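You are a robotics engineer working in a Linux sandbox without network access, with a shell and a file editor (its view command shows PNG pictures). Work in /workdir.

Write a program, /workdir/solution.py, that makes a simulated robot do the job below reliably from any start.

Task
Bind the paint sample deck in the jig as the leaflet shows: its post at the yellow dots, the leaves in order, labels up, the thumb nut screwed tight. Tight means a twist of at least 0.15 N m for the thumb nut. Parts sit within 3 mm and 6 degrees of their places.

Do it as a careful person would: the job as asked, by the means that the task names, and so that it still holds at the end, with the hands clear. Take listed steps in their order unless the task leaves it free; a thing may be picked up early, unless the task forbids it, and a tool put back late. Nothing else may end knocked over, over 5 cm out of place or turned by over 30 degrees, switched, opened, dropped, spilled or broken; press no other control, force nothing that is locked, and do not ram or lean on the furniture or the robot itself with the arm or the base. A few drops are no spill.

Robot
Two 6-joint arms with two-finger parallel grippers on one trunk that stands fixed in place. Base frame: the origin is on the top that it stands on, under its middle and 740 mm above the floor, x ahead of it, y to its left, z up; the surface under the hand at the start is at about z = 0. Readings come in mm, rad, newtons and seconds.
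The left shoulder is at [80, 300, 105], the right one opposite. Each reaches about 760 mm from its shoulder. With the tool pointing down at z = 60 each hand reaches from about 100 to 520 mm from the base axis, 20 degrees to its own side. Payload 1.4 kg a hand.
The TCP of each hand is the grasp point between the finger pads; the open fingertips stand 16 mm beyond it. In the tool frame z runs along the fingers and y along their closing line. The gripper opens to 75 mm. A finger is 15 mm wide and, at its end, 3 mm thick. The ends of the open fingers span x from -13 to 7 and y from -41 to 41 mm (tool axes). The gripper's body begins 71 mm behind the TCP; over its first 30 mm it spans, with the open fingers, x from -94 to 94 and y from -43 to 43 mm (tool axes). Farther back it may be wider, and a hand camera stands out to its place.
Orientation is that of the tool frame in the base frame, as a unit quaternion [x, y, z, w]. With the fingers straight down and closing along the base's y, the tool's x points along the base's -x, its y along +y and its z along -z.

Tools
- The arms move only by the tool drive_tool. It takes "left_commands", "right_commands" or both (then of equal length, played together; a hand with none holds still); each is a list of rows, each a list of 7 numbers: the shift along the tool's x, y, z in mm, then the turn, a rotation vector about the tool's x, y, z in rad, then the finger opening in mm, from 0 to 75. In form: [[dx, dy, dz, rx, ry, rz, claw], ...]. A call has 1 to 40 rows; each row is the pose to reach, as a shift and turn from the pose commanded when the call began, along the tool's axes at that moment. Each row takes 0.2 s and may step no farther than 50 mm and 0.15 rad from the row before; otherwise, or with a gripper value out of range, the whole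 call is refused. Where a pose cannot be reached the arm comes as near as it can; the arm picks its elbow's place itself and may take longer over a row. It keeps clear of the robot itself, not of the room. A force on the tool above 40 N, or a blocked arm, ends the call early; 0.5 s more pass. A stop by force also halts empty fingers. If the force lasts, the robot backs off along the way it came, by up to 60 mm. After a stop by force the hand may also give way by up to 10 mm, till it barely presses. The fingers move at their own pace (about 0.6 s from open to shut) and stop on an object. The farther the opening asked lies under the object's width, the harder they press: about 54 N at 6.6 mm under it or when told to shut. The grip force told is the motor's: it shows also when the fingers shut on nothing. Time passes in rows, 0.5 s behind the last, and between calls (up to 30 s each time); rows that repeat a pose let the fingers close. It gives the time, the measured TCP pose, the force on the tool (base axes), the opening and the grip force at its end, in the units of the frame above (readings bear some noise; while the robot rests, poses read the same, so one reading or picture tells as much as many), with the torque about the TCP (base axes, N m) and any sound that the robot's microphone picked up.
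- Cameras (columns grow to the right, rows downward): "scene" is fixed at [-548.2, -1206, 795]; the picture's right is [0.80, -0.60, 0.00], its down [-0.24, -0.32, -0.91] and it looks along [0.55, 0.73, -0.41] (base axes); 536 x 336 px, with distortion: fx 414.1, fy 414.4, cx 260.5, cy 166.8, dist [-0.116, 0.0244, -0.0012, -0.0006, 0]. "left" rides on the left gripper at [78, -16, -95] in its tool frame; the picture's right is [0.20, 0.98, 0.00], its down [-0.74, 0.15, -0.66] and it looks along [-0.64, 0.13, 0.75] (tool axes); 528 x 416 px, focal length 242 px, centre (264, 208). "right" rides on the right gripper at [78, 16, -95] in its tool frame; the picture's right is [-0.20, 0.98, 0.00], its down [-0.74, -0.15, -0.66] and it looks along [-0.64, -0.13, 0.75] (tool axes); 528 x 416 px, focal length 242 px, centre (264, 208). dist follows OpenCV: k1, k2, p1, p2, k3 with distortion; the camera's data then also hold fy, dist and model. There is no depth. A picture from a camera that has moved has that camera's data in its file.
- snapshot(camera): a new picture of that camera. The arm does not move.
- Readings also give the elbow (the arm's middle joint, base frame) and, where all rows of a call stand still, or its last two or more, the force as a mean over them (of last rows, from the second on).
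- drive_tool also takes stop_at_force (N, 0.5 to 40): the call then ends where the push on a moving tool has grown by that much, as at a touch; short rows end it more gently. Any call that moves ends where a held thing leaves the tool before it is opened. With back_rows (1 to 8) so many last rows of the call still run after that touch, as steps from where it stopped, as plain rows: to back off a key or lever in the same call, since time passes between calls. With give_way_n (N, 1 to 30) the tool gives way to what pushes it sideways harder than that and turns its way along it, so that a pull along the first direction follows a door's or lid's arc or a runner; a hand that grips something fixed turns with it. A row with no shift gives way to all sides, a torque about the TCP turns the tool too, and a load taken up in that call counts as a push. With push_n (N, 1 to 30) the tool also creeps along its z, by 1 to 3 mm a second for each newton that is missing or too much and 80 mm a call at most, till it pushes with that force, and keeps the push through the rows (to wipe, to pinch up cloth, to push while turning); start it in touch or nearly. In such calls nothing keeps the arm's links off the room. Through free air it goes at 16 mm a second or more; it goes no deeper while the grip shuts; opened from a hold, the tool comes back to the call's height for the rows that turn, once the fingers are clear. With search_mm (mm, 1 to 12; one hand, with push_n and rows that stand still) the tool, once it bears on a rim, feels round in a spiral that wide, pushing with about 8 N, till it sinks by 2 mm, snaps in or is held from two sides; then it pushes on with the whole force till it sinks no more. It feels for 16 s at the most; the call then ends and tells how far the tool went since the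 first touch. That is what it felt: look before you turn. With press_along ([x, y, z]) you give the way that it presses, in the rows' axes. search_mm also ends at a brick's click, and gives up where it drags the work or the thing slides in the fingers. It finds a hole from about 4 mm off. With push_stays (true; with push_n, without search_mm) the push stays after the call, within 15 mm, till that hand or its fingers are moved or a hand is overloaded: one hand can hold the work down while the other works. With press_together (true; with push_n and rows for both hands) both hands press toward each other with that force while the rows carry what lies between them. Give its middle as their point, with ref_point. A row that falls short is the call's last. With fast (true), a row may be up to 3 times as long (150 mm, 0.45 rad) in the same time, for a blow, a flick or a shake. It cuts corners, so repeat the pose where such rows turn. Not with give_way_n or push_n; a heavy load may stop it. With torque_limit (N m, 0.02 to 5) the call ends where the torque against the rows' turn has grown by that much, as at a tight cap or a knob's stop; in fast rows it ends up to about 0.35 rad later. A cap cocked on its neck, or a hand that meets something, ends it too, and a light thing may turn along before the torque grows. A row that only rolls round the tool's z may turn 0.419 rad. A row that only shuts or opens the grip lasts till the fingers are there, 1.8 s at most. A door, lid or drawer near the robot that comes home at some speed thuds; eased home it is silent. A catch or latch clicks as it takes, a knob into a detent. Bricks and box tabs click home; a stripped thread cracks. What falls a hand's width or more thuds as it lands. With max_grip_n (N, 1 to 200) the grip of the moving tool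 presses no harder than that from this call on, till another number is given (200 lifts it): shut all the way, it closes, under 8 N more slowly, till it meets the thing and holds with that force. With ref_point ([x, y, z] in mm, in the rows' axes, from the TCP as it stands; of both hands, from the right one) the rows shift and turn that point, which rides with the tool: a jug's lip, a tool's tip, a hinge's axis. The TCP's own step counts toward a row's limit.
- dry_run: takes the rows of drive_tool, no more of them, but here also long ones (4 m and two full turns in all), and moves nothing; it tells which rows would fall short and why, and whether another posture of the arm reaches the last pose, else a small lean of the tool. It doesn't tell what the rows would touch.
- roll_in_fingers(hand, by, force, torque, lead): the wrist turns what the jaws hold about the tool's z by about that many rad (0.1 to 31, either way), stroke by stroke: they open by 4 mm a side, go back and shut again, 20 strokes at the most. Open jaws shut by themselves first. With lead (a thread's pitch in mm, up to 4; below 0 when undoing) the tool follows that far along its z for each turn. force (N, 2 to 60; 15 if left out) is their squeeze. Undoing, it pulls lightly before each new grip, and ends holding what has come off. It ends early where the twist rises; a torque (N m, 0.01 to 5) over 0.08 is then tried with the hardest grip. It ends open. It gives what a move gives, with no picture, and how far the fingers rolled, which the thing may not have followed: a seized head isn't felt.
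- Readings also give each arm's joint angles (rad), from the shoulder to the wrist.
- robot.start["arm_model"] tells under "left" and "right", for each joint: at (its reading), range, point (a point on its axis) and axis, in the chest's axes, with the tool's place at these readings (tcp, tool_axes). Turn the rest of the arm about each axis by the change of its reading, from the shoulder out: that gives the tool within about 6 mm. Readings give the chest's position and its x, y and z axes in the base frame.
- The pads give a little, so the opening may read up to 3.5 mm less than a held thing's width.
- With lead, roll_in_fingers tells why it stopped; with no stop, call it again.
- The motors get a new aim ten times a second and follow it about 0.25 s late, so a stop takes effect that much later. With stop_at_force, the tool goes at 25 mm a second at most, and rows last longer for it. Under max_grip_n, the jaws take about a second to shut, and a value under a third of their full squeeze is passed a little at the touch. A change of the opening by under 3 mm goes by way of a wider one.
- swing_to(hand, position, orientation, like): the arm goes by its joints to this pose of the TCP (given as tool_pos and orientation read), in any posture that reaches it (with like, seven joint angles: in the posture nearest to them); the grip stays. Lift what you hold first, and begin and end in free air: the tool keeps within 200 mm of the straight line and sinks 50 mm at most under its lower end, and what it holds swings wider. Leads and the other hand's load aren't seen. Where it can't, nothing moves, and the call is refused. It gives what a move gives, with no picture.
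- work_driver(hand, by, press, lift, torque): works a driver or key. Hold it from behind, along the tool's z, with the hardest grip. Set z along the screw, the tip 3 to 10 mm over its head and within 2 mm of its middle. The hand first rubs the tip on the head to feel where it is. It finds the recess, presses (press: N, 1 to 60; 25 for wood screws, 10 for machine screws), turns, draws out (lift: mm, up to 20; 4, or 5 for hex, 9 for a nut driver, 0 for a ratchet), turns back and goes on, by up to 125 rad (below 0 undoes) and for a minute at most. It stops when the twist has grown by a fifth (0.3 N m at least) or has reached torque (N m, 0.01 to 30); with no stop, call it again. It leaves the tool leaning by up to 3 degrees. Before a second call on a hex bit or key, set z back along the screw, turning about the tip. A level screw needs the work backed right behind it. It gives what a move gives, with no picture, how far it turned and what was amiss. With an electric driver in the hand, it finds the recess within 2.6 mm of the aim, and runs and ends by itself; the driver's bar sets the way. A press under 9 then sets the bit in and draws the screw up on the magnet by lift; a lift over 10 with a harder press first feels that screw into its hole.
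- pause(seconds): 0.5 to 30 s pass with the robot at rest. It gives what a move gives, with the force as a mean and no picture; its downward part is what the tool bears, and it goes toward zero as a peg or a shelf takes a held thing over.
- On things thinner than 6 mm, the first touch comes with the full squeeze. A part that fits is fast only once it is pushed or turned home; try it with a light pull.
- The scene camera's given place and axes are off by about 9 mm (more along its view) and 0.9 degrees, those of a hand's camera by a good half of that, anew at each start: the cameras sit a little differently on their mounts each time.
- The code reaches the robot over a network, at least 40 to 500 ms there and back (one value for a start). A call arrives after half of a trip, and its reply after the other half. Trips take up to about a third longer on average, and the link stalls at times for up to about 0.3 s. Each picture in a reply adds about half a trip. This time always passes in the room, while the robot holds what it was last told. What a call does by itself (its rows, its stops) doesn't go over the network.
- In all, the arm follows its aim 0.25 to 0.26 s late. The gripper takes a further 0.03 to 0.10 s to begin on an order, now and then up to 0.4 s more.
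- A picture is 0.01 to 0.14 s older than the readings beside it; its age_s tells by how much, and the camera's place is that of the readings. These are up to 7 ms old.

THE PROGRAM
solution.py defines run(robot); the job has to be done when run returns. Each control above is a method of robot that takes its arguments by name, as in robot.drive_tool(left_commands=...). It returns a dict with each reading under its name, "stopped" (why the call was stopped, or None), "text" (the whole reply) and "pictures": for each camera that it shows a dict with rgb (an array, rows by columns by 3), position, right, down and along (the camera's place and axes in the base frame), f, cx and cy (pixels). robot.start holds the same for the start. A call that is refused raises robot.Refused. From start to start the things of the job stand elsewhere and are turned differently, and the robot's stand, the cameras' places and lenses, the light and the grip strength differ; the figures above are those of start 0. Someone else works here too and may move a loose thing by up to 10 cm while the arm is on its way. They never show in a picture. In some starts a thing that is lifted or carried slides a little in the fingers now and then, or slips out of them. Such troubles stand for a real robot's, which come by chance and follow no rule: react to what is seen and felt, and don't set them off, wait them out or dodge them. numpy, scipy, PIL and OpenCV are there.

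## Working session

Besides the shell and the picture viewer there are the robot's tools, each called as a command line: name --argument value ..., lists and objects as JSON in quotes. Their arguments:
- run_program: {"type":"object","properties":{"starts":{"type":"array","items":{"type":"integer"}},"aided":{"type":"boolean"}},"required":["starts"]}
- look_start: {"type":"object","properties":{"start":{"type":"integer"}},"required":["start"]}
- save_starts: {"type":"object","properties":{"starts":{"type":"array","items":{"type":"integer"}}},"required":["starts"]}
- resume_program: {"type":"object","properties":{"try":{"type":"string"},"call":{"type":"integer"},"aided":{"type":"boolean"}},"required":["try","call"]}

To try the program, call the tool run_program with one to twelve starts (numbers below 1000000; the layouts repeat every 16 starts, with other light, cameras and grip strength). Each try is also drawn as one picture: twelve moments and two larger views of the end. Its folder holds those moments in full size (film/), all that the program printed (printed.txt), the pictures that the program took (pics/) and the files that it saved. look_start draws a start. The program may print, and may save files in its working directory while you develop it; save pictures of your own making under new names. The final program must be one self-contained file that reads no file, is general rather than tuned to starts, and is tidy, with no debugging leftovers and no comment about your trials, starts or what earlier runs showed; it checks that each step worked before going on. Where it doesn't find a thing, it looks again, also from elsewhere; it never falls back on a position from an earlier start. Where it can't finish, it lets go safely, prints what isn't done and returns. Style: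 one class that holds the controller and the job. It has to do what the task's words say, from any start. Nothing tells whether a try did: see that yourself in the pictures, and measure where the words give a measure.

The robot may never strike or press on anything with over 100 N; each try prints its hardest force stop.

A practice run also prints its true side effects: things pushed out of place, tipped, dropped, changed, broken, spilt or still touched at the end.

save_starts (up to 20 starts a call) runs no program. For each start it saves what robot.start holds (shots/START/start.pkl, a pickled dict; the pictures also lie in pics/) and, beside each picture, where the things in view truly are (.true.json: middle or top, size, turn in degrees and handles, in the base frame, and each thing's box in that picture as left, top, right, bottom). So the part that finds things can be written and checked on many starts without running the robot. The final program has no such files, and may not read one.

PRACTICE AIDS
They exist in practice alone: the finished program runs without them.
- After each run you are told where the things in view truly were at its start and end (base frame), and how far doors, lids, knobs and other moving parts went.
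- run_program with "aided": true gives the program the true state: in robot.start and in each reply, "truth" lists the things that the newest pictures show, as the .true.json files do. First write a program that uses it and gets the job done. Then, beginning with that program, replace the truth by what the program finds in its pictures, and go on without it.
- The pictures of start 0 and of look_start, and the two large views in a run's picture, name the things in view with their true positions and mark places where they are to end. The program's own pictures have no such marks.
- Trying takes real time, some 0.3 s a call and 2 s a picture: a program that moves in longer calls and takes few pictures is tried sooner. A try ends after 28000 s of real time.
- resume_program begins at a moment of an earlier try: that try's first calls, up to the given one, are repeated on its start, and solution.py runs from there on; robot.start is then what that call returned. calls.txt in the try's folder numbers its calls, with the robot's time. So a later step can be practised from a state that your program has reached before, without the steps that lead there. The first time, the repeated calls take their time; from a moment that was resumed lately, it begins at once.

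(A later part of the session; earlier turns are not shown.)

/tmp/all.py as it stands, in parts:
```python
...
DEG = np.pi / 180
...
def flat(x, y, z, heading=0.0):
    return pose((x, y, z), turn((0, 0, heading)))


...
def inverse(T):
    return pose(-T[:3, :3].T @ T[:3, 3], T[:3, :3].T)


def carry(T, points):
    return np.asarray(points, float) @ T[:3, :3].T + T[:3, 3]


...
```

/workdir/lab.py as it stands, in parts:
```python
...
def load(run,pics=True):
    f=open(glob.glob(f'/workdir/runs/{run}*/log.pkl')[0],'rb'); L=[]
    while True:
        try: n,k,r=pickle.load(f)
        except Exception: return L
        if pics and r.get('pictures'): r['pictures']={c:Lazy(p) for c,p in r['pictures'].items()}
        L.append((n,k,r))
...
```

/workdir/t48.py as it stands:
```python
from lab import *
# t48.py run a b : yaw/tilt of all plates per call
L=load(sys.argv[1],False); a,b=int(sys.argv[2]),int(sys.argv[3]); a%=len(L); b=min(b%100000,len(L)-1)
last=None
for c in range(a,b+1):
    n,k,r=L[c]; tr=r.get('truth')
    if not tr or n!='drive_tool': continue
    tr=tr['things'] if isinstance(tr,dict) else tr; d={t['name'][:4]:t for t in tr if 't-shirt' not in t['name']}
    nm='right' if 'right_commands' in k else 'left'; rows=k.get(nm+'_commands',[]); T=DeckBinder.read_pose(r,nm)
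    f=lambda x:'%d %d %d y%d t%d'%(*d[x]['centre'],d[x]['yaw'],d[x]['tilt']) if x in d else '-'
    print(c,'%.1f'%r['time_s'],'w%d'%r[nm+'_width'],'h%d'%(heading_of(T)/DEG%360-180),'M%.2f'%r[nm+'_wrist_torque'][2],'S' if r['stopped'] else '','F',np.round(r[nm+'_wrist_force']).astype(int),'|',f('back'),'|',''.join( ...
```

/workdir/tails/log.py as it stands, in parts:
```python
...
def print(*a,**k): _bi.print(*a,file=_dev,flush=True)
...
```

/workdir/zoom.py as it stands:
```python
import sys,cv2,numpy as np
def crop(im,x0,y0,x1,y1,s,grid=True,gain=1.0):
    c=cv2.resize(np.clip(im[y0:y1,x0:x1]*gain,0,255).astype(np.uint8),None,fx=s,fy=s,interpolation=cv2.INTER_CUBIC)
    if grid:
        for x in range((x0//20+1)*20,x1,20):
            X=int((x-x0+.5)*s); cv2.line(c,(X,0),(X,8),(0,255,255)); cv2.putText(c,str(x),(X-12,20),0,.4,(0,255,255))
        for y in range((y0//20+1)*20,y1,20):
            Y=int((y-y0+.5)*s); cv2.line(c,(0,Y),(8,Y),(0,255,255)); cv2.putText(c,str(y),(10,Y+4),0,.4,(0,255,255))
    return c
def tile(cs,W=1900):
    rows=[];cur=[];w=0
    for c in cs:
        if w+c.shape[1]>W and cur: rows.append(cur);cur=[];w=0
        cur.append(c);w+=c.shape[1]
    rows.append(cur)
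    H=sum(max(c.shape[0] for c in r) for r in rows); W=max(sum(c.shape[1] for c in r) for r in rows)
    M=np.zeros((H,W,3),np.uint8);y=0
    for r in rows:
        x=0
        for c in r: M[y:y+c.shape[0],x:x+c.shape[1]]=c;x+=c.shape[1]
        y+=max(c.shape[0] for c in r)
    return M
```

```bash
cd /workdir && timeout 100 python3 t48.py 033_start378 0 260 | sed 's/F *\[[^]]*\]//' | awk '{k=$3" "$13" "$11" "$NF" "$(NF-1); if(k!=p) print; p=k}' | cut -c1-130 | head -120
```

```text
1 601.7 w41 h71 M-0.03   | 331 50 45 y-91 t0 | 444444455 | - | 388 49 63 y-1 t0
5 606.1 w23 h72 M-0.06   | 330 50 45 y-90 t0 | 555555555 | 386 50 55 y155 t0 | 387 50 63 y2 t0
6 607.0 w23 h62 M0.05   | 330 50 45 y-90 t0 | 555555555 | 386 50 55 y154 t0 | 387 50 63 y-7 t0
7 612.3 w23 h-27 M0.11   | 330 50 46 y-90 t0 | 555555555 | 386 50 55 y154 t0 | 387 50 63 y-95 t0
8 613.7 w41 h-27 M0.05   | 330 51 45 y-90 t0 | 555555566 | 387 50 55 y154 t0 | 387 50 63 y-94 t0
9 617.1 w41 h71 M-0.06   | 330 51 46 y-90 t1 | 555555566 | 386 51 55 y154 t1 | 387 51 63 y-93 t1
12 619.8 w23 h71 M-0.03   | 330 51 46 y-90 t1 | 555555566 | 386 51 55 y154 t1 | 387 51 63 y-93 t1
13 620.8 w23 h62 M0.11   | 330 50 46 y-91 t1 | 455455566 | 386 50 56 y154 t1 | 387 50 64 y-101 t1
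14 629.6 w23 h-26 M0.22   | 332 50 51 y-91 t5 | 444444466 | 389 48 56 y153 t5 | 390 49 64 y179 t5
15 631.0 w41 h-27 M0.05   | 331 52 49 y-89 t7 | 666566588 | 388 52 57 y154 t7 | 388 54 65 y-177 t7
16 634.4 w41 h71 M-0.11   | 330 52 50 y-89 t7 | 666666688 | 387 51 58 y154 t7 | 388 55 65 y-168 t7
18 636.1 w41 h71 M0.05   | 330 52 50 y-89 t7 | 666666688 | 387 51 58 y154 t7 | 387 54 65 y-162 t7
19 637.1 w41 h71 M0.01   | 330 52 50 y-89 t8 | 666666688 | 387 51 58 y154 t7 | 387 55 65 y-155 t8
20 641.1 w41 h-61 M0.06   | 330 52 50 y-89 t8 | 666666688 | 387 51 58 y154 t7 | 387 55 65 y-152 t7
21 643.9 w41 h-147 M0.04   | 330 52 50 y-89 t8 | 666666688 | 387 51 58 y154 t8 | 387 55 66 y-148 t8
22 645.2 w24 h-148 M0.00   | 330 51 51 y-90 t5 | 555555588 | 387 50 57 y155 t5 | 388 52 65 y-149 t5
23 649.3 w23 h-16 M-0.18   | 326 52 52 y-90 t3 | 555555588 | 383 51 61 y156 t3 | 383 53 69 y-38 t3
24 652.0 w23 h71 M-0.06   | 325 50 48 y-90 t2 | 555555566 | 382 49 56 y155 t2 | 382 50 64 y50 t2
25 653.4 w40 h71 M-0.03   | 325 50 48 y-90 t2 | 555555565 | 382 49 56 y155 t2 | 382 50 64 y50 t2
30 663.5 w23 h-147 M0.03   | 325 49 48 y-90 t2 | 555444455 | 383 48 56 y155 t2 | 383 48 65 y52 t2
31 667.8 w23 h-15 M-0.09   | 327 49 48 y-90 t2 | 555444455 | 385 48 56 y155 t2 | 385 49 64 y-176 t2
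32 670.5 w23 h71 M-0.08   | 327 50 48 y-90 t2 | 555555555 | 385 51 56 y156 t2 | 384 51 65 y-87 t2
33 671.9 w41 h71 M-0.02   | 327 50 48 y-90 t2 | 555555555 | 385 50 56 y156 t2 | 384 50 65 y-87 t2
40 683.5 w23 h-148 M0.02   | 328 49 48 y-90 t2 | 555444454 | 386 49 56 y155 t2 | 385 49 65 y-88 t2
41 687.8 w23 h-15 M-0.07   | 327 49 48 y-90 t2 | 555444455 | 385 49 56 y155 t2 | 384 49 65 y46 t2
42 690.6 w23 h70 M-0.12   | 327 50 48 y-90 t2 | 555544455 | 385 50 56 y155 t2 | 385 50 66 y136 t2
43 692.0 w41 h71 M-0.07   | 327 49 48 y-90 t2 | 555544455 | 385 49 56 y155 t2 | 385 50 65 y137 t2
46 694.9 w23 h71 M-0.10   | 328 49 47 y-90 t2 | 555444455 | 386 49 56 y155 t2 | 386 49 65 y139 t2
47 695.8 w23 h62 M0.05   | 328 49 48 y-90 t2 | 555444454 | 385 49 56 y155 t2 | 385 49 65 y129 t2
48 701.2 w23 h-27 M0.06   | 328 50 48 y-91 t2 | 444444444 | 386 49 56 y155 t2 | 386 49 65 y40 t2
49 702.6 w41 h-27 M0.05   | 328 50 47 y-91 t2 | 444444444 | 386 49 56 y155 t2 | 386 49 65 y40 t2
53 709.0 w24 h71 M-0.03   | 329 50 48 y-90 t2 | 554444444 | 387 49 56 y155 t2 | 386 49 65 y40 t2
54 710.0 w24 h62 M0.05   | 329 50 48 y-90 t2 | 555444455 | 387 49 56 y155 t2 | 386 50 65 y31 t2
55 715.2 w24 h-27 M0.07   | 330 50 48 y-91 t2 | 444444444 | 388 49 56 y155 t2 | 387 49 65 y-58 t2
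56 716.5 w41 h-27 M0.03   | 330 50 47 y-91 t2 | 444444444 | 388 49 56 y155 t2 | 387 49 65 y-58 t2
60 722.8 w24 h71 M-0.03   | 329 50 47 y-91 t2 | 454444444 | 386 50 56 y156 t2 | 387 50 65 y-58 t2
61 723.8 w24 h62 M0.08   | 329 50 48 y-91 t2 | 444444444 | 386 50 56 y155 t2 | 387 49 65 y-67 t2
62 729.0 w24 h-27 M0.10   | 330 50 46 y-91 t1 | 444444444 | 387 49 56 y155 t1 | 387 49 64 y-157 t1
63 730.4 w40 h-28 M0.06   | 330 50 46 y-91 t0 | 444444454 | 387 50 55 y156 t0 | 387 49 64 y-157 t0
67 736.6 w24 h71 M-0.03   | 330 50 46 y-91 t0 | 444444454 | 387 50 55 y156 t0 | 387 49 64 y-157 t0
68 737.5 w24 h62 M0.10   | 329 50 46 y-91 t0 | 444444444 | 386 50 55 y156 t0 | 386 49 64 y-166 t0
69 742.8 w24 h-27 M0.10   | 330 50 46 y-91 t1 | 444444444 | 387 50 56 y156 t1 | 387 49 64 y104 t1
70 744.1 w40 h-28 M0.03   | 330 50 46 y-91 t0 | 444444454 | 386 50 55 y156 t0 | 387 49 64 y104 t0
74 750.3 w24 h71 M-0.01   | 330 50 46 y-91 t0 | 454444454 | 386 50 55 y156 t0 | 387 49 64 y104 t0
75 751.3 w24 h62 M0.08   | 329 50 46 y-90 t0 | 555444455 | 386 50 55 y156 t0 | 386 50 64 y95 t0
76 756.5 w24 h-27 M0.12   | 330 50 46 y-90 t1 | 555444455 | 387 51 56 y156 t1 | 388 50 63 y5 t1
77 757.9 w41 h-27 M0.03   | 330 50 45 y-90 t0 | 555444455 | 386 50 55 y156 t0 | 387 50 63 y5 t0
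81 764.2 w23 h71 M-0.02   | 330 50 45 y-90 t0 | 555544455 | 386 51 55 y156 t0 | 387 50 63 y5 t0
82 765.2 w23 h62 M0.08   | 330 50 45 y-91 t0 | 454444454 | 386 50 55 y156 t0 | 387 50 63 y-4 t0
83 770.4 w23 h-27 M0.11   | 330 50 46 y-91 t1 | 455444455 | 387 50 55 y156 t1 | 388 50 63 y-93 t1
84 771.8 w41 h-27 M0.05   | 330 50 45 y-90 t0 | 555444455 | 387 50 55 y156 t1 | 387 50 63 y-93 t0
85 775.2 w41 h71 M-0.08   | 330 50 45 y-90 t0 | 555444466 | 386 50 55 y156 t0 | 387 50 63 y-93 t0
88 778.0 w23 h71 M0.01   | 330 50 46 y-90 t0 | 555444466 | 386 51 55 y156 t0 | 387 50 63 y-93 t0
89 779.0 w23 h62 M0.20   | 330 50 46 y-91 t0 | 454444466 | 386 50 55 y155 t0 | 387 50 63 y-97 t0
90 787.4 w23 h-17 M0.01 S  | 331 50 49 y-91 t3 | 444444466 | 388 49 56 y154 t3 | 389 50 64 y-174 t3
93 790.2 w41 h-17 M-0.03   | 331 51 49 y-90 t3 | 555555577 | 388 50 56 y155 t3 | 389 52 64 y-173 t3
94 793.2 w41 h71 M-0.06   | 330 51 46 y-90 t2 | 555555576 | 387 50 56 y154 t2 | 387 51 64 y-166 t2
96 794.6 w41 h71 M-0.03   | 330 51 46 y-90 t3 | 555555577 | 387 50 56 y154 t2 | 387 52 64 y-158 t2
97 795.6 w41 h71 M-0.07   | 330 51 46 y-90 t3 | 555555577 | 387 50 56 y154 t2 | 387 52 64 y-154 t2
98 796.6 w41 h71 M-0.07   | 330 51 46 y-90 t3 | 555555577 | 387 50 56 y154 t3 | 387 52 64 y-151 t3
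99 798.0 w24 h71 M0.01   | 330 51 47 y-90 t3 | 555444466 | 387 49 56 y154 t3 | 387 51 64 y-149 t3
100 798.9 w24 h63 M0.22   | 330 51 48 y-90 t3 | 555444466 | 387 49 56 y154 t3 | 387 51 64 y-155 t3
101 804.0 w23 h23 M-0.05 S  | 331 51 51 y-90 t4 | 555444476 | 389 48 56 y153 t4 | 389 51 64 y-177 t4
104 806.9 w41 h23 M0.05   | 331 52 50 y-89 t6 | 666555588 | 389 50 57 y154 t6 | 389 54 65 y-174 t6
105 808.9 w41 h71 M-0.08   | 331 52 50 y-89 t6 | 666555588 | 389 50 58 y154 t6 | 389 54 65 y-171 t6
107 810.4 w41 h71 M0.01   | 331 52 50 y-89 t7 | 666555588 | 389 50 58 y154 t6 | 389 54 65 y-167 t6
108 811.4 w41 h71 M-0.04   | 331 52 51 y-89 t7 | 666555588 | 389 50 58 y154 t6 | 389 54 65 y-166 t6
109 812.7 w24 h71 M0.07   | 331 51 51 y-90 t7 | 555555588 | 389 49 58 y154 t7 | 389 53 65 y-166 t7
110 813.7 w24 h65 M0.61   | 332 51 51 y-90 t6 | 555444487 | 389 50 58 y152 t6 | 389 52 66 y-172 t6
111 815.0 w41 h62 M0.07   | 332 52 51 y-89 t7 | 666555598 | 389 52 58 y153 t7 | 389 54 65 y-171 t7
112 816.0 w41 h71 M-0.07   | 332 52 51 y-89 t7 | 666666598 | 389 52 58 y153 t7 | 389 54 65 y-171 t7
115 823.7 w41 h-148 M0.05   | 331 52 51 y-89 t7 | 666666699 | 389 52 58 y154 t7 | 389 54 65 y-171 t7
116 825.1 w23 h-148 M-0.03   | 331 51 51 y-90 t5 | 555555588 | 389 50 57 y153 t5 | 389 52 65 y-171 t5
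117 829.3 w23 h-17 M-0.52   | 328 52 53 y-89 t4 | 666666688 | 385 52 62 y154 t4 | 385 54 70 y-40 t4
118 832.1 w23 h70 M-0.09   | 326 50 49 y-90 t3 | 555555465 | 384 49 57 y155 t3 | 384 50 65 y49 t3
119 833.4 w40 h71 M-0.07   | 326 50 48 y-90 t2 | 555555455 | 384 49 56 y155 t2 | 384 50 64 y49 t2
122 836.3 w23 h71 M-0.06   | 329 49 47 y-90 t2 | 555555455 | 386 49 56 y155 t2 | 386 49 64 y50 t2
123 837.3 w23 h62 M0.12   | 327 49 48 y-90 t2 | 555444455 | 385 49 56 y155 t2 | 384 49 64 y40 t1
124 842.5 w23 h-27 M0.08   | 328 50 48 y-91 t2 | 444444455 | 386 49 56 y155 t2 | 385 49 64 y-49 t2
125 843.9 w41 h-27 M0.06   | 328 50 47 y-91 t2 | 454444455 | 386 49 56 y155 t2 | 385 49 64 y-49 t2
130 851.2 w24 h71 M-0.04   | 329 50 47 y-91 t2 | 455444455 | 387 49 56 y155 t2 | 386 49 64 y-49 t2
131 852.1 w24 h62 M0.07   | 328 50 47 y-91 t2 | 444444455 | 386 49 56 y155 t2 | 386 49 64 y-58 t2
132 858.6 w23 h-26 M0.19   | 330 50 47 y-91 t1 | 444444466 | 388 49 56 y155 t1 | 388 50 64 y-137 t1
133 859.9 w41 h-27 M0.09   | 330 51 47 y-90 t2 | 555555566 | 388 50 56 y155 t2 | 388 51 64 y-136 t2
134 863.3 w41 h71 M-0.05   | 330 51 46 y-90 t1 | 555555566 | 388 50 56 y155 t1 | 387 51 63 y-133 t1
138 867.1 w23 h71 M0.04   | 330 51 47 y-90 t2 | 555444466 | 388 50 56 y155 t2 | 387 51 64 y-132 t2
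139 868.0 w23 h63 M0.26   | 330 50 47 y-91 t2 | 454444466 | 388 49 56 y155 t2 | 387 50 64 y-138 t2
140 870.8 w23 h46 M-0.05 S  | 330 51 48 y-91 t2 | 455444466 | 388 49 56 y155 t2 | 388 50 64 y-155 t2
143 873.6 w41 h46 M-0.01   | 331 51 48 y-90 t3 | 555555477 | 389 50 56 y155 t3 | 388 51 64 y-154 t3
144 875.0 w41 h71 M-0.05   | 331 51 48 y-90 t3 | 555555577 | 389 50 56 y155 t3 | 388 51 64 y-154 t3
147 877.9 w24 h71 M0.07   | 331 51 48 y-90 t3 | 555444476 | 389 50 56 y155 t3 | 388 51 64 y-154 t3
148 878.9 w24 h63 M0.24   | 331 51 48 y-91 t3 | 455444466 | 389 49 56 y155 t3 | 388 51 64 y-159 t3
149 883.0 w23 h29 M0.14 S  | 331 50 49 y-91 t3 | 444444466 | 389 49 56 y154 t3 | 389 50 64 y-171 t3
152 885.9 w41 h29 M0.01   | 331 50 49 y-90 t4 | 555444477 | 389 49 57 y155 t4 | 389 51 64 y-171 t4
153 887.6 w41 h71 M-0.08   | 331 50 49 y-91 t4 | 455444477 | 389 49 57 y155 t4 | 389 51 64 y-171 t4
156 891.0 w23 h71 M0.07   | 331 50 49 y-90 t4 | 555444477 | 389 49 57 y155 t4 | 389 51 65 y-172 t4
157 892.0 w23 h64 M0.55   | 331 50 49 y-91 t4 | 454444476 | 389 49 57 y155 t4 | 389 51 64 y-178 t4
158 893.4 w41 h62 M0.06   | 331 50 49 y-90 t4 | 555444477 | 389 49 57 y155 t4 | 389 51 65 y-179 t4
161 899.1 w41 h-61 M0.04   | 331 51 49 y-90 t5 | 555444477 | 389 50 57 y155 t4 | 389 51 65 y-179 t4
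162 901.9 w41 h-147 M0.08   | 331 51 48 y-90 t5 | 555444477 | 389 50 57 y155 t5 | 388 51 65 y-179 t5
163 903.3 w24 h-147 M0.04   | 331 51 48 y-91 t4 | 454444477 | 389 50 57 y155 t4 | 388 51 65 y-179 t4
164 907.6 w24 h-15 M-0.14   | 330 50 46 y-91 t0 | 444444466 | 387 48 55 y158 t0 | 387 49 63 y-47 t0
165 910.4 w24 h70 M-0.12   | 330 49 46 y-90 t1 | 555444455 | 387 47 55 y159 t1 | 387 48 64 y40 t1
166 911.8 w41 h71 M-0.11   | 330 49 46 y-90 t0 | 555444455 | 387 48 55 y159 t0 | 387 49 63 y40 t0
170 915.5 w24 h71 M-0.02   | 330 49 46 y-90 t0 | 555444455 | 387 48 55 y159 t0 | 387 48 64 y40 t0
171 916.5 w24 h62 M0.08   | 329 49 46 y-90 t0 | 555444455 | 386 48 56 y159 t0 | 386 49 64 y31 t0
172 921.7 w24 h-27 M0.11   | 330 49 46 y-91 t0 | 444444455 | 387 48 55 y158 t0 | 387 49 63 y-58 t0
173 923.1 w41 h-28 M0.07   | 330 49 45 y-91 t0 | 444444455 | 386 48 55 y158 t0 | 387 49 63 y-58 t0
179 931.3 w24 h71 M0.01   | 330 49 45 y-91 t0 | 444444455 | 387 48 55 y158 t0 | 387 49 63 y-58 t0
180 932.2 w24 h62 M0.19   | 330 49 46 y-91 t0 | 444444455 | 387 48 55 y158 t0 | 387 49 63 y-68 t0
181 937.9 w24 h23 M-0.10 S  | 330 49 47 y-90 t1 | 555444455 | 387 48 55 y159 t1 | 388 49 63 y-106 t1
184 940.8 w40 h23 M-0.01   | 330 49 45 y-90 t0 | 555444455 | 387 48 55 y159 t0 | 387 49 63 y-107 t0
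190 947.5 w24 h71 M0.04   | 330 49 45 y-90 t0 | 555444455 | 387 48 55 y159 t0 | 387 48 63 y-107 t0
191 948.5 w24 h64 M0.47   | 330 49 46 y-91 t0 | 444444455 | 387 48 55 y158 t0 | 387 48 63 y-113 t0
192 949.9 w40 h62 M0.06   | 330 49 45 y-91 t0 | 444444455 | 387 48 55 y158 t0 | 387 49 63 y-113 t0
199 963.0 w23 h-97 M0.13   | 330 49 45 y-91 t0 | 444444455 | 387 48 55 y158 t0 | 387 49 63 y-113 t0
200 967.2 w23 h32 M-0.12   | 330 49 46 y-90 t0 | 555555566 | 386 49 55 y159 t0 | 387 50 63 y10 t0
201 968.8 w23 h71 M-0.07   | 330 49 46 y-90 t0 | 555555566 | 387 49 55 y159 t0 | 387 49 64 y49 t0
202 971.0 w41 h71 M-0.01   | 330 49 46 y-90 t0 | 555555566 | 387 49 55 y159 t0 | 387 50 64 y49 t0
208 977.7 w23 h72 M-0.04   | 330 49 46 y-90 t0 | 555555566 | 387 49 55 y159 t0 | 387 50 64 y49 t0
```

```bash
cd /workdir && timeout 100 python3 t48.py 033_start378 209 700 | sed 's/F *\[[^]]*\]//' | awk '{m=substr($5,2)+0; if(m>0.16||m<-0.16||$6=="S") print}' | cut -c1-130 | head -50; timeout 100 python3 t48.py 032_start368 500 700 | sed 's/F *\[[^]]*\]//' | grep -B14 -A8 -m1 "t[3-9] *$" | cut -c1-130
```

```text
225 1010.1 w23 h62 M0.22   | 330 50 46 y-91 t0 | 444444555 | 387 48 55 y158 t0 | 387 49 63 y-140 t0
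226 1014.4 w23 h29 M0.06 S  | 331 50 46 y-91 t1 | 444444566 | 388 48 55 y158 t1 | 388 49 63 y-171 t1
234 1022.9 w23 h64 M0.27   | 331 50 46 y-91 t2 | 444444566 | 388 48 56 y158 t1 | 388 50 64 y-179 t1
235 1028.7 w23 h12 M0.03 S  | 331 49 46 y-91 t1 | 444334565 | 388 47 56 y157 t1 | 388 49 63 y127 t1
244 1043.9 w23 h-147 M0.21   | 330 50 47 y-91 t3 | 444333666 | 387 47 57 y157 t5 | 387 49 64 y153 t4
245 1048.3 w0 h-20 M0.06 S  | 328 9 46 y-60 t2 | ????????? | 379 36 57 y-171 t4 | 377 38 65 y-172 t4
264 1084.8 w0 h-40 M0.06 S  | 332 -2 47 y-50 t3 | ????????? | 377 33 57 y-162 t5 | 375 35 65 y-163 t5
275 1105.5 w0 h-51 M0.08 S  | 332 -3 46 y-51 t1 | ????????? | - | 376 34 64 y-161 t3
286 1126.9 w23 h-22 M-0.79   | 332 -3 46 y-50 t0 | ????????? | - | 376 33 64 y-159 t2
287 1129.1 w0 h32 M0.07 S  | 333 -3 46 y-51 t1 | ????????? | - | 377 34 65 y-159 t3
296 1138.4 w24 h62 M0.52   | 333 -3 46 y-51 t0 | ????????? | 378 32 56 y-162 t2 | 377 33 64 y-159 t1
304 1152.9 w23 h-99 M0.34   | 334 -4 46 y-51 t0 | ????????? | 379 31 56 y-163 t1 | 378 32 64 y-160 t1
305 1157.4 w0 h28 M0.07 S  | 334 -3 46 y-51 t1 | ????????? | 379 31 57 y-163 t2 | 378 33 65 y-160 t2
315 1169.3 w24 h61 M0.42   | 334 -4 46 y-51 t0 | ????????? | 380 30 56 y-163 t1 | 379 32 64 y-160 t1
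323 1183.6 w23 h-100 M0.17   | 334 -5 46 y-52 t1 | ????????? | 380 30 56 y-163 t1 | 379 31 64 y-160 t1
324 1187.2 w0 h-7 M0.04 S  | 333 -4 46 y-51 t1 | ????????? | 378 31 57 y-162 t2 | 377 32 64 y-159 t2
334 1200.4 w24 h63 M0.66   | 334 -4 46 y-52 t0 | ????????? | 380 30 56 y-163 t1 | 379 31 64 y-160 t1
343 1218.2 w0 h-6 M0.09 S  | 333 -4 46 y-50 t1 | ????????? | 378 31 57 y-162 t2 | 377 32 64 y-159 t2
354 1232.4 w24 h62 M0.65   | 334 -5 46 y-51 t1 | ????????? | 379 30 56 y-163 t1 | 378 31 64 y-160 t1
363 1250.0 w0 h-14 M0.10 S  | 333 -4 46 y-51 t0 | ????????? | 378 31 56 y-162 t2 | 377 32 64 y-159 t2
373 1263.6 w24 h62 M0.67   | 334 -5 46 y-51 t0 | ????????? | 379 30 56 y-163 t1 | 378 31 64 y-160 t1
382 1281.2 w0 h-23 M0.08 S  | 333 -4 46 y-50 t2 | ????????? | 377 32 57 y-162 t3 | 376 33 65 y-158 t3
391 1293.7 w24 h63 M0.69   | 334 -5 46 y-51 t0 | ????????? | 379 30 56 y-163 t1 | 378 31 64 y-160 t1
400 1311.6 w0 h-15 M0.13 S  | 333 -4 46 y-51 t0 | ????????? | 378 31 56 y-162 t2 | 377 32 64 y-159 t2
409 1323.8 w24 h62 M0.69   | 334 -5 46 y-51 t1 | ????????? | 379 30 56 y-163 t1 | 378 31 64 y-160 t1
418 1342.7 w21 h26 M-0.40   | 333 -4 47 y-49 t4 | ????????? | 377 33 57 y-161 t5 | 375 34 65 y-157 t5
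419 1344.0 w0 h44 M0.07 S  | 334 -4 46 y-50 t0 | ????????? | 379 31 56 y-162 t1 | 378 32 64 y-158 t1
428 1354.7 w24 h62 M0.67   | 334 -5 46 y-51 t0 | ????????? | 379 31 56 y-162 t1 | 378 32 64 y-159 t1
437 1371.5 w0 h-53 M0.07 S  | 334 -4 46 y-50 t1 | ????????? | 378 32 57 y-161 t2 | 377 34 64 y-157 t2
446 1385.0 w24 h63 M0.60   | 334 -4 46 y-50 t0 | ????????? | 379 31 56 y-162 t1 | 378 32 64 y-158 t1
455 1401.8 w0 h-52 M0.09 S  | 334 -4 46 y-49 t0 | ????????? | 378 33 56 y-161 t2 | 377 34 64 y-157 t2
465 1416.5 w24 h62 M0.66   | 334 -4 46 y-50 t0 | ????????? | 379 31 56 y-162 t1 | 378 32 64 y-158 t1
474 1432.9 w0 h-52 M0.04 S  | 334 -4 46 y-49 t0 | ????????? | 377 33 56 y-160 t2 | 376 34 64 y-157 t2
483 1446.5 w24 h62 M0.62   | 334 -5 46 y-49 t0 | ????????? | 378 31 56 y-161 t1 | 377 32 64 y-157 t1
492 1463.3 w0 h-53 M0.10 S  | 334 -4 46 y-48 t2 | ????????? | 377 34 57 y-160 t3 | 376 35 65 y-156 t3
502 1477.9 w24 h62 M0.62   | 334 -5 46 y-49 t0 | ????????? | 378 32 56 y-161 t1 | 377 33 64 y-157 t1
511 1494.7 w0 h-50 M0.08 S  | 334 -4 46 y-48 t0 | ????????? | 377 33 56 y-160 t2 | 376 34 64 y-156 t2
521 1508.8 w24 h62 M0.69   | 334 -4 46 y-49 t0 | ????????? | 378 32 56 y-161 t1 | 377 33 64 y-157 t1
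530 1525.8 w0 h-50 M0.05 S  | 334 -4 46 y-48 t2 | ????????? | 377 34 57 y-160 t3 | 375 35 65 y-156 t3
541 1541.3 w24 h62 M0.60   | 334 -4 46 y-49 t0 | ????????? | 378 32 56 y-161 t1 | 377 33 64 y-156 t1
550 1559.7 w0 h14 M0.07 S  | 333 -5 46 y-48 t0 | ????????? | 376 32 56 y-160 t1 | 375 33 64 y-156 t1
559 1571.2 w24 h62 M0.62   | 333 -5 46 y-49 t0 | ????????? | 377 31 56 y-161 t1 | 376 32 64 y-156 t1
568 1588.0 w0 h-51 M0.05 S  | 333 -4 46 y-48 t0 | ????????? | 376 34 56 y-160 t2 | 375 35 64 y-155 t2
500 782.0 w74 h101 M0.00   | 152 168 134 y-34 t12 | ????????? | 186 215 137 y-152 t12 | 187 215 145 y-118 t12
502 785.4 w74 h31 M0.01   | 152 168 133 y-34 t12 | ????????? | 186 215 137 y-152 t12 | 187 215 145 y-118 t12
504 788.6 w74 h22 M-0.04   | 152 168 133 y-34 t12 | ????????? | 186 215 137 y-152 t12 | 187 215 145 y-118 t12
506 793.2 w23 h106 M-0.01   | 240 247 155 y75 t35 | ????????? | 187 256 134 y-37 t35 | 183 258 141 y1 t35
508 797.7 w23 h-5 M0.06   | 221 374 137 y-31 t15 | ????????? | 252 423 140 y-146 t15 | 254 423 148 y-114 t15
510 802.4 w74 h-96 M0.03   | 221 374 138 y-31 t15 | ????????? | 252 423 140 y-146 t15 | 253 423 148 y-114 t15
512 805.8 w23 h-39 M-0.07   | 243 50 130 y-65 t11 | ????????? | 297 73 134 y180 t11 | 297 73 142 y-148 t11
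514 808.4 w23 h-1 M0.09   | 217 248 107 y-27 t16 | ????????? | 245 299 110 y-142 t16 | 246 299 118 y-110 t16
515 812.7 w74 h19 M-0.05   | 217 248 107 y-27 t16 | ????????? | 245 299 110 y-142 t16 | 246 299 118 y-110 t16
517 815.5 w74 h1 M-0.06   | 217 248 107 y-27 t16 | ????????? | 245 299 110 y-142 t16 | 246 299 118 y-110 t16
518 818.5 w23 h32 M-0.09   | 391 -62 72 y7 t4 | ????????? | 386 -4 81 y-110 t4 | 385 -5 89 y-77 t4
520 821.8 w23 h-20 M0.07   | 214 52 134 y-47 t12 | ????????? | 257 91 138 y-162 t12 | 258 91 146 y-130 t12
522 824.2 w23 h-1 M0.01   | 218 248 109 y-27 t16 | ????????? | 246 299 112 y-142 t16 | 247 299 120 y-110 t16
523 826.7 w74 h31 M0.06   | 217 248 108 y-27 t16 | ????????? | 246 299 111 y-142 t16 | 247 299 119 y-110 t16
525 829.6 w74 h2 M0.00   | 217 248 108 y-27 t16 | ????????? | 246 299 111 y-142 t16 | 247 299 119 y-110 t16
526 832.9 w23 h-80 M0.01   | 115 171 126 y-107 t16 | ????????? | 170 152 128 y139 t16 | 170 151 136 y170 t16
528 836.1 w23 h-11 M-0.04   | 188 210 143 y-38 t11 | ????????? | 226 255 147 y-154 t11 | 226 254 155 y-121 t11
530 838.1 w74 h11 M0.06   | 188 210 143 y-38 t11 | ????????? | 226 255 147 y-154 t11 | 226 255 156 y-121 t11
532 842.0 w74 h101 M0.03   | 188 210 143 y-38 t11 | ????????? | 226 255 148 y-154 t11 | 226 255 156 y-121 t11
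```

```bash
cd /workdir && sed -n 148,156p runs/032_start368/dev.txt; timeout 100 python3 t48.py 032_start368 418 455 | sed 's/F *\[[^]]*\]//' | cut -c1-130; cat > t49.py <<'E'
from lab import *
import re
# final state of all runs that ended with the nut seated
for d in sorted(glob.glob('runs/0[23]*_start*')):
    try: dev=open(d+'/dev.txt').read()
    except Exception: continue
    if 'thumb nut is tight' not in dev: continue
    L=load(d[5:],False); out=[]
    for n,k,r in L[-45:]:
        tr=r.get('truth')
        if not tr or n!='drive_tool': continue
        D={t['name'][:4]:t for t in tr if 't-shirt' not in t['name']}; nm='right' if 'right_commands' in k else 'left'
        if 'thum' not in D or 'back' not in D or 'fron' not in D: continue
        out.append((r[nm+'_width'],r[nm+'_wrist_torque'][2],bool(r['stopped']),D))
    if not out: continue
    s=' '.join('%d:%.2f%s'%(D['thum']['yaw'],m,'S'*st) for w,m,st,D in out if 20<w<30)
    D=out[-1][3]; j=D['bind']['yaw'] if 'bind' in D else 0
    print(d[5:],s[-78:],'| end',int(D['thum']['yaw']),'t',D['back']['tilt'],''.join(str(int(D[x]['yaw']-j+5)) if x in D else '?' for x in ('back','purp','blue','teal','gree','yell','oran','red ','fron')))
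E
timeout 500 python3 t49.py
```

```text
  #433 STOP drive_tool stopped in row 8 (left hand): the torque grew by the amount asked; the commanded pose is now the measured one
    439 stroke 68/100/95 266/78/87 - [-0.1  1.   1.4] [-1.5 -1.2] [386.0, 52.0, 64.0] 177.0
      width 23.0 twist 0.06 idle [0.06]
  #445 STOP drive_tool stopped in row 3 (left hand): the torque grew by the amount asked; the commanded pose is now the measured one
    450 stroke 68/66/92 267/79/71 - [1.4 4.6 2.8] [-1.3 -1.5] [388.0, 55.0, 65.0] 178.0
Trouble: the thumb nut isn't on the post.
   at 450
  plan left -88 10 [391.73  56.19  69.16] 7 [  1.  -1. -11.] 19.0
    461 lifted 45/88/77 244/68/41 - [ 0.5  5.8 26.3] [-7.9 -3.4] [387.0, 56.0, 89.0] -177.0
418 642.2 w40 h71 M-0.03   | 331 50 46 y-90 t0 | 555455555 | 387 50 55 y149 t0 | 388 50 64 y-148 t0
419 643.3 w40 h71 M-0.03   | 331 50 46 y-90 t0 | 555455555 | 387 50 55 y149 t0 | 388 50 64 y-148 t0
420 644.4 w40 h71 M0.06   | 331 50 46 y-90 t0 | 555455555 | 387 50 55 y149 t0 | 388 50 64 y-148 t0
421 645.8 w24 h71 M0.02   | 331 50 46 y-90 t0 | 555455555 | 387 50 55 y149 t0 | 388 50 64 y-148 t0
422 646.9 w24 h62 M0.07   | 330 50 46 y-91 t0 | 455445444 | 386 50 55 y148 t0 | 387 50 64 y-157 t0
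423 651.0 w24 h-69 M0.08   | 331 50 46 y-91 t1 | 455455555 | 387 50 55 y148 t1 | 388 50 64 y71 t1
424 653.7 w24 h-147 M0.04   | 331 50 45 y-91 t0 | 455455444 | 387 49 55 y148 t0 | 388 49 63 y-8 t0
425 655.2 w40 h-148 M0.03   | 331 50 46 y-91 t0 | 455455444 | 387 50 55 y148 t0 | 388 50 63 y-8 t0
426 659.5 w40 h-15 M-0.04   | 331 50 46 y-91 t0 | 455455444 | 387 50 55 y148 t0 | 388 50 63 y-8 t0
427 662.4 w40 h70 M-0.04   | 331 50 46 y-91 t0 | 455455444 | 387 50 55 y148 t0 | 388 50 63 y-8 t0
429 664.0 w40 h71 M-0.02   | 331 50 46 y-91 t0 | 455455444 | 387 50 55 y148 t0 | 388 50 63 y-8 t0
430 665.5 w24 h71 M0.05   | 330 50 46 y-90 t0 | 555555555 | 386 50 55 y149 t0 | 387 50 63 y-7 t0
431 666.6 w24 h62 M0.10   | 330 50 46 y-90 t0 | 555555555 | 386 50 55 y149 t0 | 387 50 63 y-17 t0
432 671.5 w24 h-69 M0.13   | 331 50 46 y-91 t1 | 455455555 | 387 50 55 y149 t0 | 388 50 63 y-147 t0
433 675.0 w23 h-121 M-0.05 S  | 330 51 46 y-90 t1 | 555555566 | 386 51 56 y149 t1 | 387 51 64 y173 t1
436 678.2 w41 h-121 M0.07   | 330 51 46 y-90 t2 | 555555577 | 386 51 56 y148 t2 | 387 52 64 y175 t2
437 682.4 w41 h9 M-0.03   | 329 51 46 y-90 t3 | 555555577 | 386 51 56 y148 t2 | 386 52 64 y177 t3
438 684.6 w41 h70 M-0.06   | 329 51 46 y-90 t3 | 555555577 | 386 51 56 y148 t2 | 386 52 64 y177 t3
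440 686.2 w41 h71 M-0.03   | 329 51 46 y-90 t3 | 555555577 | 386 51 56 y148 t2 | 386 52 64 y177 t3
441 687.2 w41 h71 M0.03   | 329 51 46 y-90 t3 | 555555577 | 386 51 56 y148 t2 | 386 52 64 y177 t3
442 688.3 w41 h71 M-0.06   | 329 51 46 y-90 t3 | 555555577 | 386 51 56 y148 t2 | 386 52 64 y177 t3
443 689.8 w24 h72 M-0.02   | 330 51 47 y-90 t3 | 555555577 | 386 51 56 y148 t3 | 387 52 64 y178 t3
444 690.8 w23 h62 M0.15   | 330 51 48 y-91 t3 | 455455566 | 387 50 56 y148 t3 | 387 51 64 y176 t3
445 692.0 w23 h56 M-0.13 S  | 331 51 48 y-90 t3 | 555555577 | 388 50 56 y148 t3 | 388 52 64 y171 t3
448 695.2 w41 h56 M0.03   | 331 52 49 y-89 t8 | 666666688 | 388 52 58 y149 t8 | 388 55 65 y174 t8
449 696.3 w41 h71 M-0.04   | 331 52 49 y-89 t8 | 666666688 | 387 52 58 y150 t8 | 388 55 65 y177 t8
451 700.7 w74 h-20 M0.01   | 330 52 49 y-89 t9 | 666666688 | 387 52 58 y150 t9 | 387 56 66 y-178 t9
454 704.6 w44 h-89 M0.10   | 330 52 49 y-89 t9 | 666666688 | 387 52 58 y150 t9 | 387 56 66 y-178 t9
022_start208  174:0.05 43:0.05 -36:0.10 -40:-0.03 -49:0.07 -163:-0.20S -164:-0.01 -170:0.50 | end -171 t 0 545555544
022_start214 :0.02 47:0.11 -85:0.10 -163:0.04 -165:0.04 -174:0.14 60:-0.19S 59:0.02 53:0.63 | end 53 t 0 445444455
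023_start324 06 154:0.11 23:0.12 -55:0.07 -55:0.01 -64:0.10 -171:-0.09S -172:0.04 -179:0.53 | end -179 t 0 455555555
023_start329 6:-0.03 -36:0.09 -167:0.07 114:0.03 114:0.01 105:0.10 4:-0.16S 5:-0.02 -1:0.39 | end -2 t 0 444444444
023_start331 -0.06 -114:0.06 114:0.04 36:0.07 36:-0.03 26:0.06 -81:-0.08S -81:0.00 -88:0.49 | end -88 t 0 555555555
026_start320 -0.03 -110:0.08 119:0.09 41:0.09 41:-0.03 32:0.08 -77:-0.11S -77:0.00 -83:0.47 | end -84 t 0 455555555
026_start327 .06 -24:0.04 -107:-0.06S -107:-0.02 -107:0.13 -112:-0.26S -112:-0.09 -115:0.47 | end -115 t 0 454555555
026_start328 -0.02 -18:0.04 -149:0.10 133:0.19 134:-0.01 129:0.14 90:-0.13S 90:0.00 88:0.55 | end 88 t 0 455555555
026_start329 :-0.02 21:0.04 -111:0.06 171:0.03 171:0.03 162:0.15 93:-0.18S 93:-0.02 88:0.34 | end 87 t 0 455555555
027_start322 2:0.01 -92:0.09 136:0.07 57:0.05 57:0.02 48:0.05 -73:-0.07S -73:-0.01 -80:0.48 | end -80 t 0 454455555
027_start323 -0.02 16:0.07 -116:0.05 166:0.10 166:-0.01 157:0.06 35:-0.09S 35:-0.05 29:0.44 | end 29 t 0 455555555
027_start330 -0.06 -16:0.12 -148:0.08 134:0.08 137:-0.04 128:0.08 26:-0.22S 26:0.02 20:0.48 | end 20 t 0 455555555
027_start333 107:0.11 -24:0.08 -102:0.05 -102:-0.03 -111:0.10 149:-0.39S 149:-0.02 142:0.53 | end 142 t 0 555555555
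027_start334 08 36:0.06 -42:0.09 -41:-0.03 -51:0.10 -179:0.37 148:-0.18S 148:-0.03 143:0.82 | end 143 t 0 455554445
027_start335  78:0.07 -52:0.09 -130:0.07 -133:-0.02 -142:0.11 144:-0.13S 144:-0.03 138:0.49 | end 138 t 0 555555555
028_start340 .02 -159:0.06 70:0.09 -8:0.11 -8:0.02 -18:0.09 -128:-0.17S -128:0.00 -135:0.52 | end -135 t 0 455555555
028_start341 4 80:0.06 -51:0.06 -129:0.07 -134:-0.02 -143:0.10 156:-0.14S 156:0.00 149:0.47 | end 149 t 0 444554555
028_start347 0.00 -48:0.11 180:0.06 102:0.10 102:-0.02 92:0.08 -34:-0.03S -34:0.06 -41:0.51 | end -41 t 0 555555445
028_start348 8:0.00 -57:0.08 171:0.10 93:0.10 93:-0.03 84:0.09 -13:0.01S -13:-0.04 -19:0.46 | end -19 t 0 455555555
030_start337 28:-0.04 -138:0.08 91:0.07 13:0.07 12:0.03 3:0.10 -67:-0.03S -67:0.05 -74:0.44 | end -74 t 0 544455555
030_start342 1 156:0.05 25:0.10 -54:0.00 -54:-0.07 -63:0.06 -172:-0.14S -172:0.01 -179:0.47 | end -179 t 0 454545555
030_start348 :0.02 -51:0.03 177:0.10 99:0.06 98:-0.01 88:0.07 -16:-0.02S -16:-0.10 -23:0.56 | end -23 t 0 455555555
030_start353 8:-0.05 -97:0.05 132:0.09 54:0.10 52:0.01 42:0.09 -58:-0.13S -58:0.01 -65:0.47 | end -65 t 0 455555555
030_start354 -0.01 -121:0.09 107:0.09 29:0.06 29:0.00 19:0.06 -66:-0.17S -66:-0.05 -73:0.49 | end -73 t 0 554455555
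030_start358 0.01 139:0.10 7:0.12 -71:0.09 -71:0.02 -80:0.06 -175:-0.17S -175:0.02 180:0.56 | end 180 t 0 455545545
032_start369 0.03 -140:0.06 89:0.06 11:0.07 7:-0.04 -3:0.07 -131:-0.06S -131:0.01 -136:0.36 | end -136 t 0 444455555
032_start371 :0.08 173:0.10 98:0.12 96:-0.02 86:0.09 -43:0.38 -77:-0.10S -77:-0.04 -81:0.68 | end -81 t 0 455555555
032_start375 -0.05 16:0.08 -115:0.08 167:0.11 167:-0.03 158:0.08 99:-0.08S 99:-0.08 92:0.49 | end 92 t 0 455555555
032_start376 00 176:0.09 44:0.05 -34:0.06 -40:-0.07 -49:0.07 -176:-0.01S -176:0.01 178:0.46 | end 178 t 0 555555555
032_start377 04 93:0.07 -39:0.07 -117:0.07 -117:0.01 -127:0.08 166:-0.20S 166:0.04 160:0.56 | end 160 t 0 544555555
032_start378 51:0.12 77:0.09 -1:0.11 5:-0.03 -4:0.06 -135:0.09 150:0.30 -179:-0.04 178:0.33 | end 179 t 8 555555588
```

```bash
cd /workdir && cat > t50.py <<'E'
from lab import *
for d in sorted(glob.glob('runs/0[23]*_start*')):
    try: dev=open(d+'/dev.txt').read()
    except Exception: continue
    if '  tighten' not in dev or d[5:8] in('033','034','035'): continue
    L=load(d[5:],False); last=None; W=None
    for c,(n,k,r) in enumerate(L):
        tr=r.get('truth')
        if not tr: continue
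        D={t['name'][:4]:t for t in tr if 't-shirt' not in t['name']}
        if 'blac' in D and 'thum' in D and D['blac']['centre'][2]==55 and D['thum']['centre'][2] in(63,64) and D['blac']['tilt']==0 and 'bind' in D and 38<max(r.get('left_width',0),0)<44: last=D
        if 'blac' in D and D['blac']['centre'][2]==55: W=D
    D=last or W
    if not D: print(d[5:],'-'); continue
    j=D['bind']; R=lambda t:carry(inverse(flat(*j['centre'][:2],0,(j['yaw']+90)*DEG)),[*t['centre'][:2],0])[:2].round().astype(int)
    print(d[5:],'wyaw',int((D['blac']['yaw']-j['yaw'])%360),int((D['blac']['yaw']-j['yaw'])%30),' '.join('%d,%d'%tuple(R(D[x])) if x in D else '?' for x in ('back','purp','blue','teal','gree','yell','oran','red ','fron','blac','thum')),int(j['yaw']))
E
timeout 550 python3 t50.py
```

```text
022_start208 wyaw 236 26 0,0 0,0 0,0 0,0 1,0 0,0 0,0 0,0 0,0 57,-1 57,-1 -90
022_start212 wyaw 245 5 -1,0 -1,0 0,0 -1,0 -1,0 -1,0 -1,0 -1,0 -1,0 56,-1 56,-1 -90
022_start214 wyaw 258 18 0,0 0,0 -1,0 -1,0 -1,0 -1,0 -1,0 -1,0 -1,0 56,0 57,-1 -90
023_start324 wyaw 230 20 0,0 0,0 0,0 0,0 0,0 0,0 0,0 0,0 0,0 57,-1 57,-1 -90
023_start329 wyaw 281 11 0,0 -1,0 -1,0 -1,0 -1,0 -1,0 -1,0 -1,0 -1,0 56,0 57,-1 -90
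023_start331 wyaw 199 19 0,0 -1,0 0,0 0,0 0,0 0,-1 -1,-1 0,0 0,0 56,0 56,0 -106
026_start320 wyaw 244 4 0,0 0,0 0,0 0,0 -1,0 0,0 -1,0 -1,0 0,0 56,-1 57,-1 -90
026_start327 wyaw 303 3 0,0 0,0 0,0 0,-1 0,-1 0,-1 0,0 0,0 0,0 56,0 57,-1 -90
026_start328 wyaw 234 24 0,0 -1,0 0,0 0,0 -1,0 0,0 -1,0 0,0 -1,-1 56,0 57,-1 -90
026_start329 wyaw 245 5 -1,0 -1,0 0,0 -1,0 -1,0 0,0 -1,0 -1,0 -1,0 56,0 56,-1 -90
027_start322 wyaw 303 3 -1,0 0,0 0,0 -1,0 0,0 0,0 -1,0 0,0 0,0 56,-1 56,-1 -90
027_start323 wyaw 249 9 0,0 0,0 0,0 1,0 -1,0 0,0 0,0 0,0 0,0 56,-1 57,0 -90
027_start330 wyaw 271 1 0,0 0,0 -1,0 -1,0 -1,0 -1,0 -1,0 -1,0 -1,-1 56,-1 57,-1 -90
027_start333 wyaw 250 10 0,0 -1,0 -1,0 -1,0 -1,0 -1,0 -1,0 -1,0 -1,0 56,0 57,0 -90
027_start334 wyaw 244 4 0,0 -1,0 -1,0 -1,0 -1,0 -1,0 -1,0 -1,0 -1,0 56,0 57,-1 -90
027_start335 wyaw 250 10 0,0 0,0 -1,0 -1,0 0,0 -1,0 0,0 -1,0 -1,0 56,-1 57,0 -90
028_start340 wyaw 260 20 0,0 -1,0 -1,0 -1,0 0,0 -1,0 0,0 -1,0 -1,0 56,-1 57,-1 -90
028_start341 wyaw 249 9 -1,0 0,0 0,0 0,0 0,0 -1,0 0,0 0,0 -1,0 56,0 56,0 -90
028_start347 wyaw 287 17 1,0 1,0 0,0 1,-1 0,0 1,-1 1,-1 1,-1 1,-1 58,-1 57,0 -106
028_start348 wyaw 245 5 0,0 0,0 0,0 -1,0 -1,0 0,0 -1,0 -1,0 -1,0 56,0 57,-1 -90
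030_start337 wyaw 262 22 0,0 -1,0 -1,0 -1,0 -1,0 -1,0 -1,0 -1,0 -1,0 56,0 57,0 -90
030_start342 wyaw 242 2 0,0 0,0 0,-1 0,0 0,-1 0,0 0,0 0,0 0,0 56,0 57,-1 -90
030_start348 wyaw 245 5 0,0 0,0 -1,0 0,0 -1,0 0,0 -1,0 0,0 0,0 57,-1 57,-1 -90
030_start353 wyaw 250 10 0,0 0,0 -1,-1 -1,0 -1,0 0,0 0,0 -1,0 -1,0 56,0 57,-1 -90
030_start354 wyaw 259 19 -1,0 -1,0 -1,0 -1,0 -1,0 -1,0 -1,0 -1,0 -1,-1 56,0 56,-1 -90
030_start358 wyaw 261 21 -1,0 0,0 -1,0 -1,0 -1,0 -1,0 -1,-1 -1,0 -1,0 56,0 56,-1 -90
032_start368 wyaw 238 28 1,0 0,0 1,0 0,0 0,-1 0,0 0,0 0,0 0,0 57,0 58,0 -90
032_start369 wyaw 314 14 0,0 0,0 -1,0 -1,0 -1,0 -1,0 -1,0 -1,0 -1,0 57,-1 57,-1 -90
032_start371 wyaw 243 3 0,0 0,0 0,0 -1,0 -1,0 0,0 -1,0 -1,0 -1,0 56,-1 57,-1 -90
032_start375 wyaw 247 7 0,0 0,0 0,0 0,-1 0,-1 0,-1 0,-1 0,-1 0,0 57,-1 57,-1 -90
032_start376 wyaw 261 21 -1,0 -1,0 -1,0 -1,0 -1,0 -1,0 -1,0 -1,0 -1,0 56,-1 56,-1 -90
032_start377 wyaw 248 8 0,0 0,0 -1,0 -1,0 -1,0 -1,0 -1,0 -1,0 -1,0 56,0 57,0 -90
032_start378 wyaw 244 4 1,0 0,0 0,0 1,0 0,0 0,-1 0,-1 0,-1 0,-1 57,-1 58,-1 -90
032_start383 wyaw 232 22 0,1 -1,0 -1,1 0,1 0,1 1,1 -1,1 0,1 -1,1 56,0 56,0 -89
```

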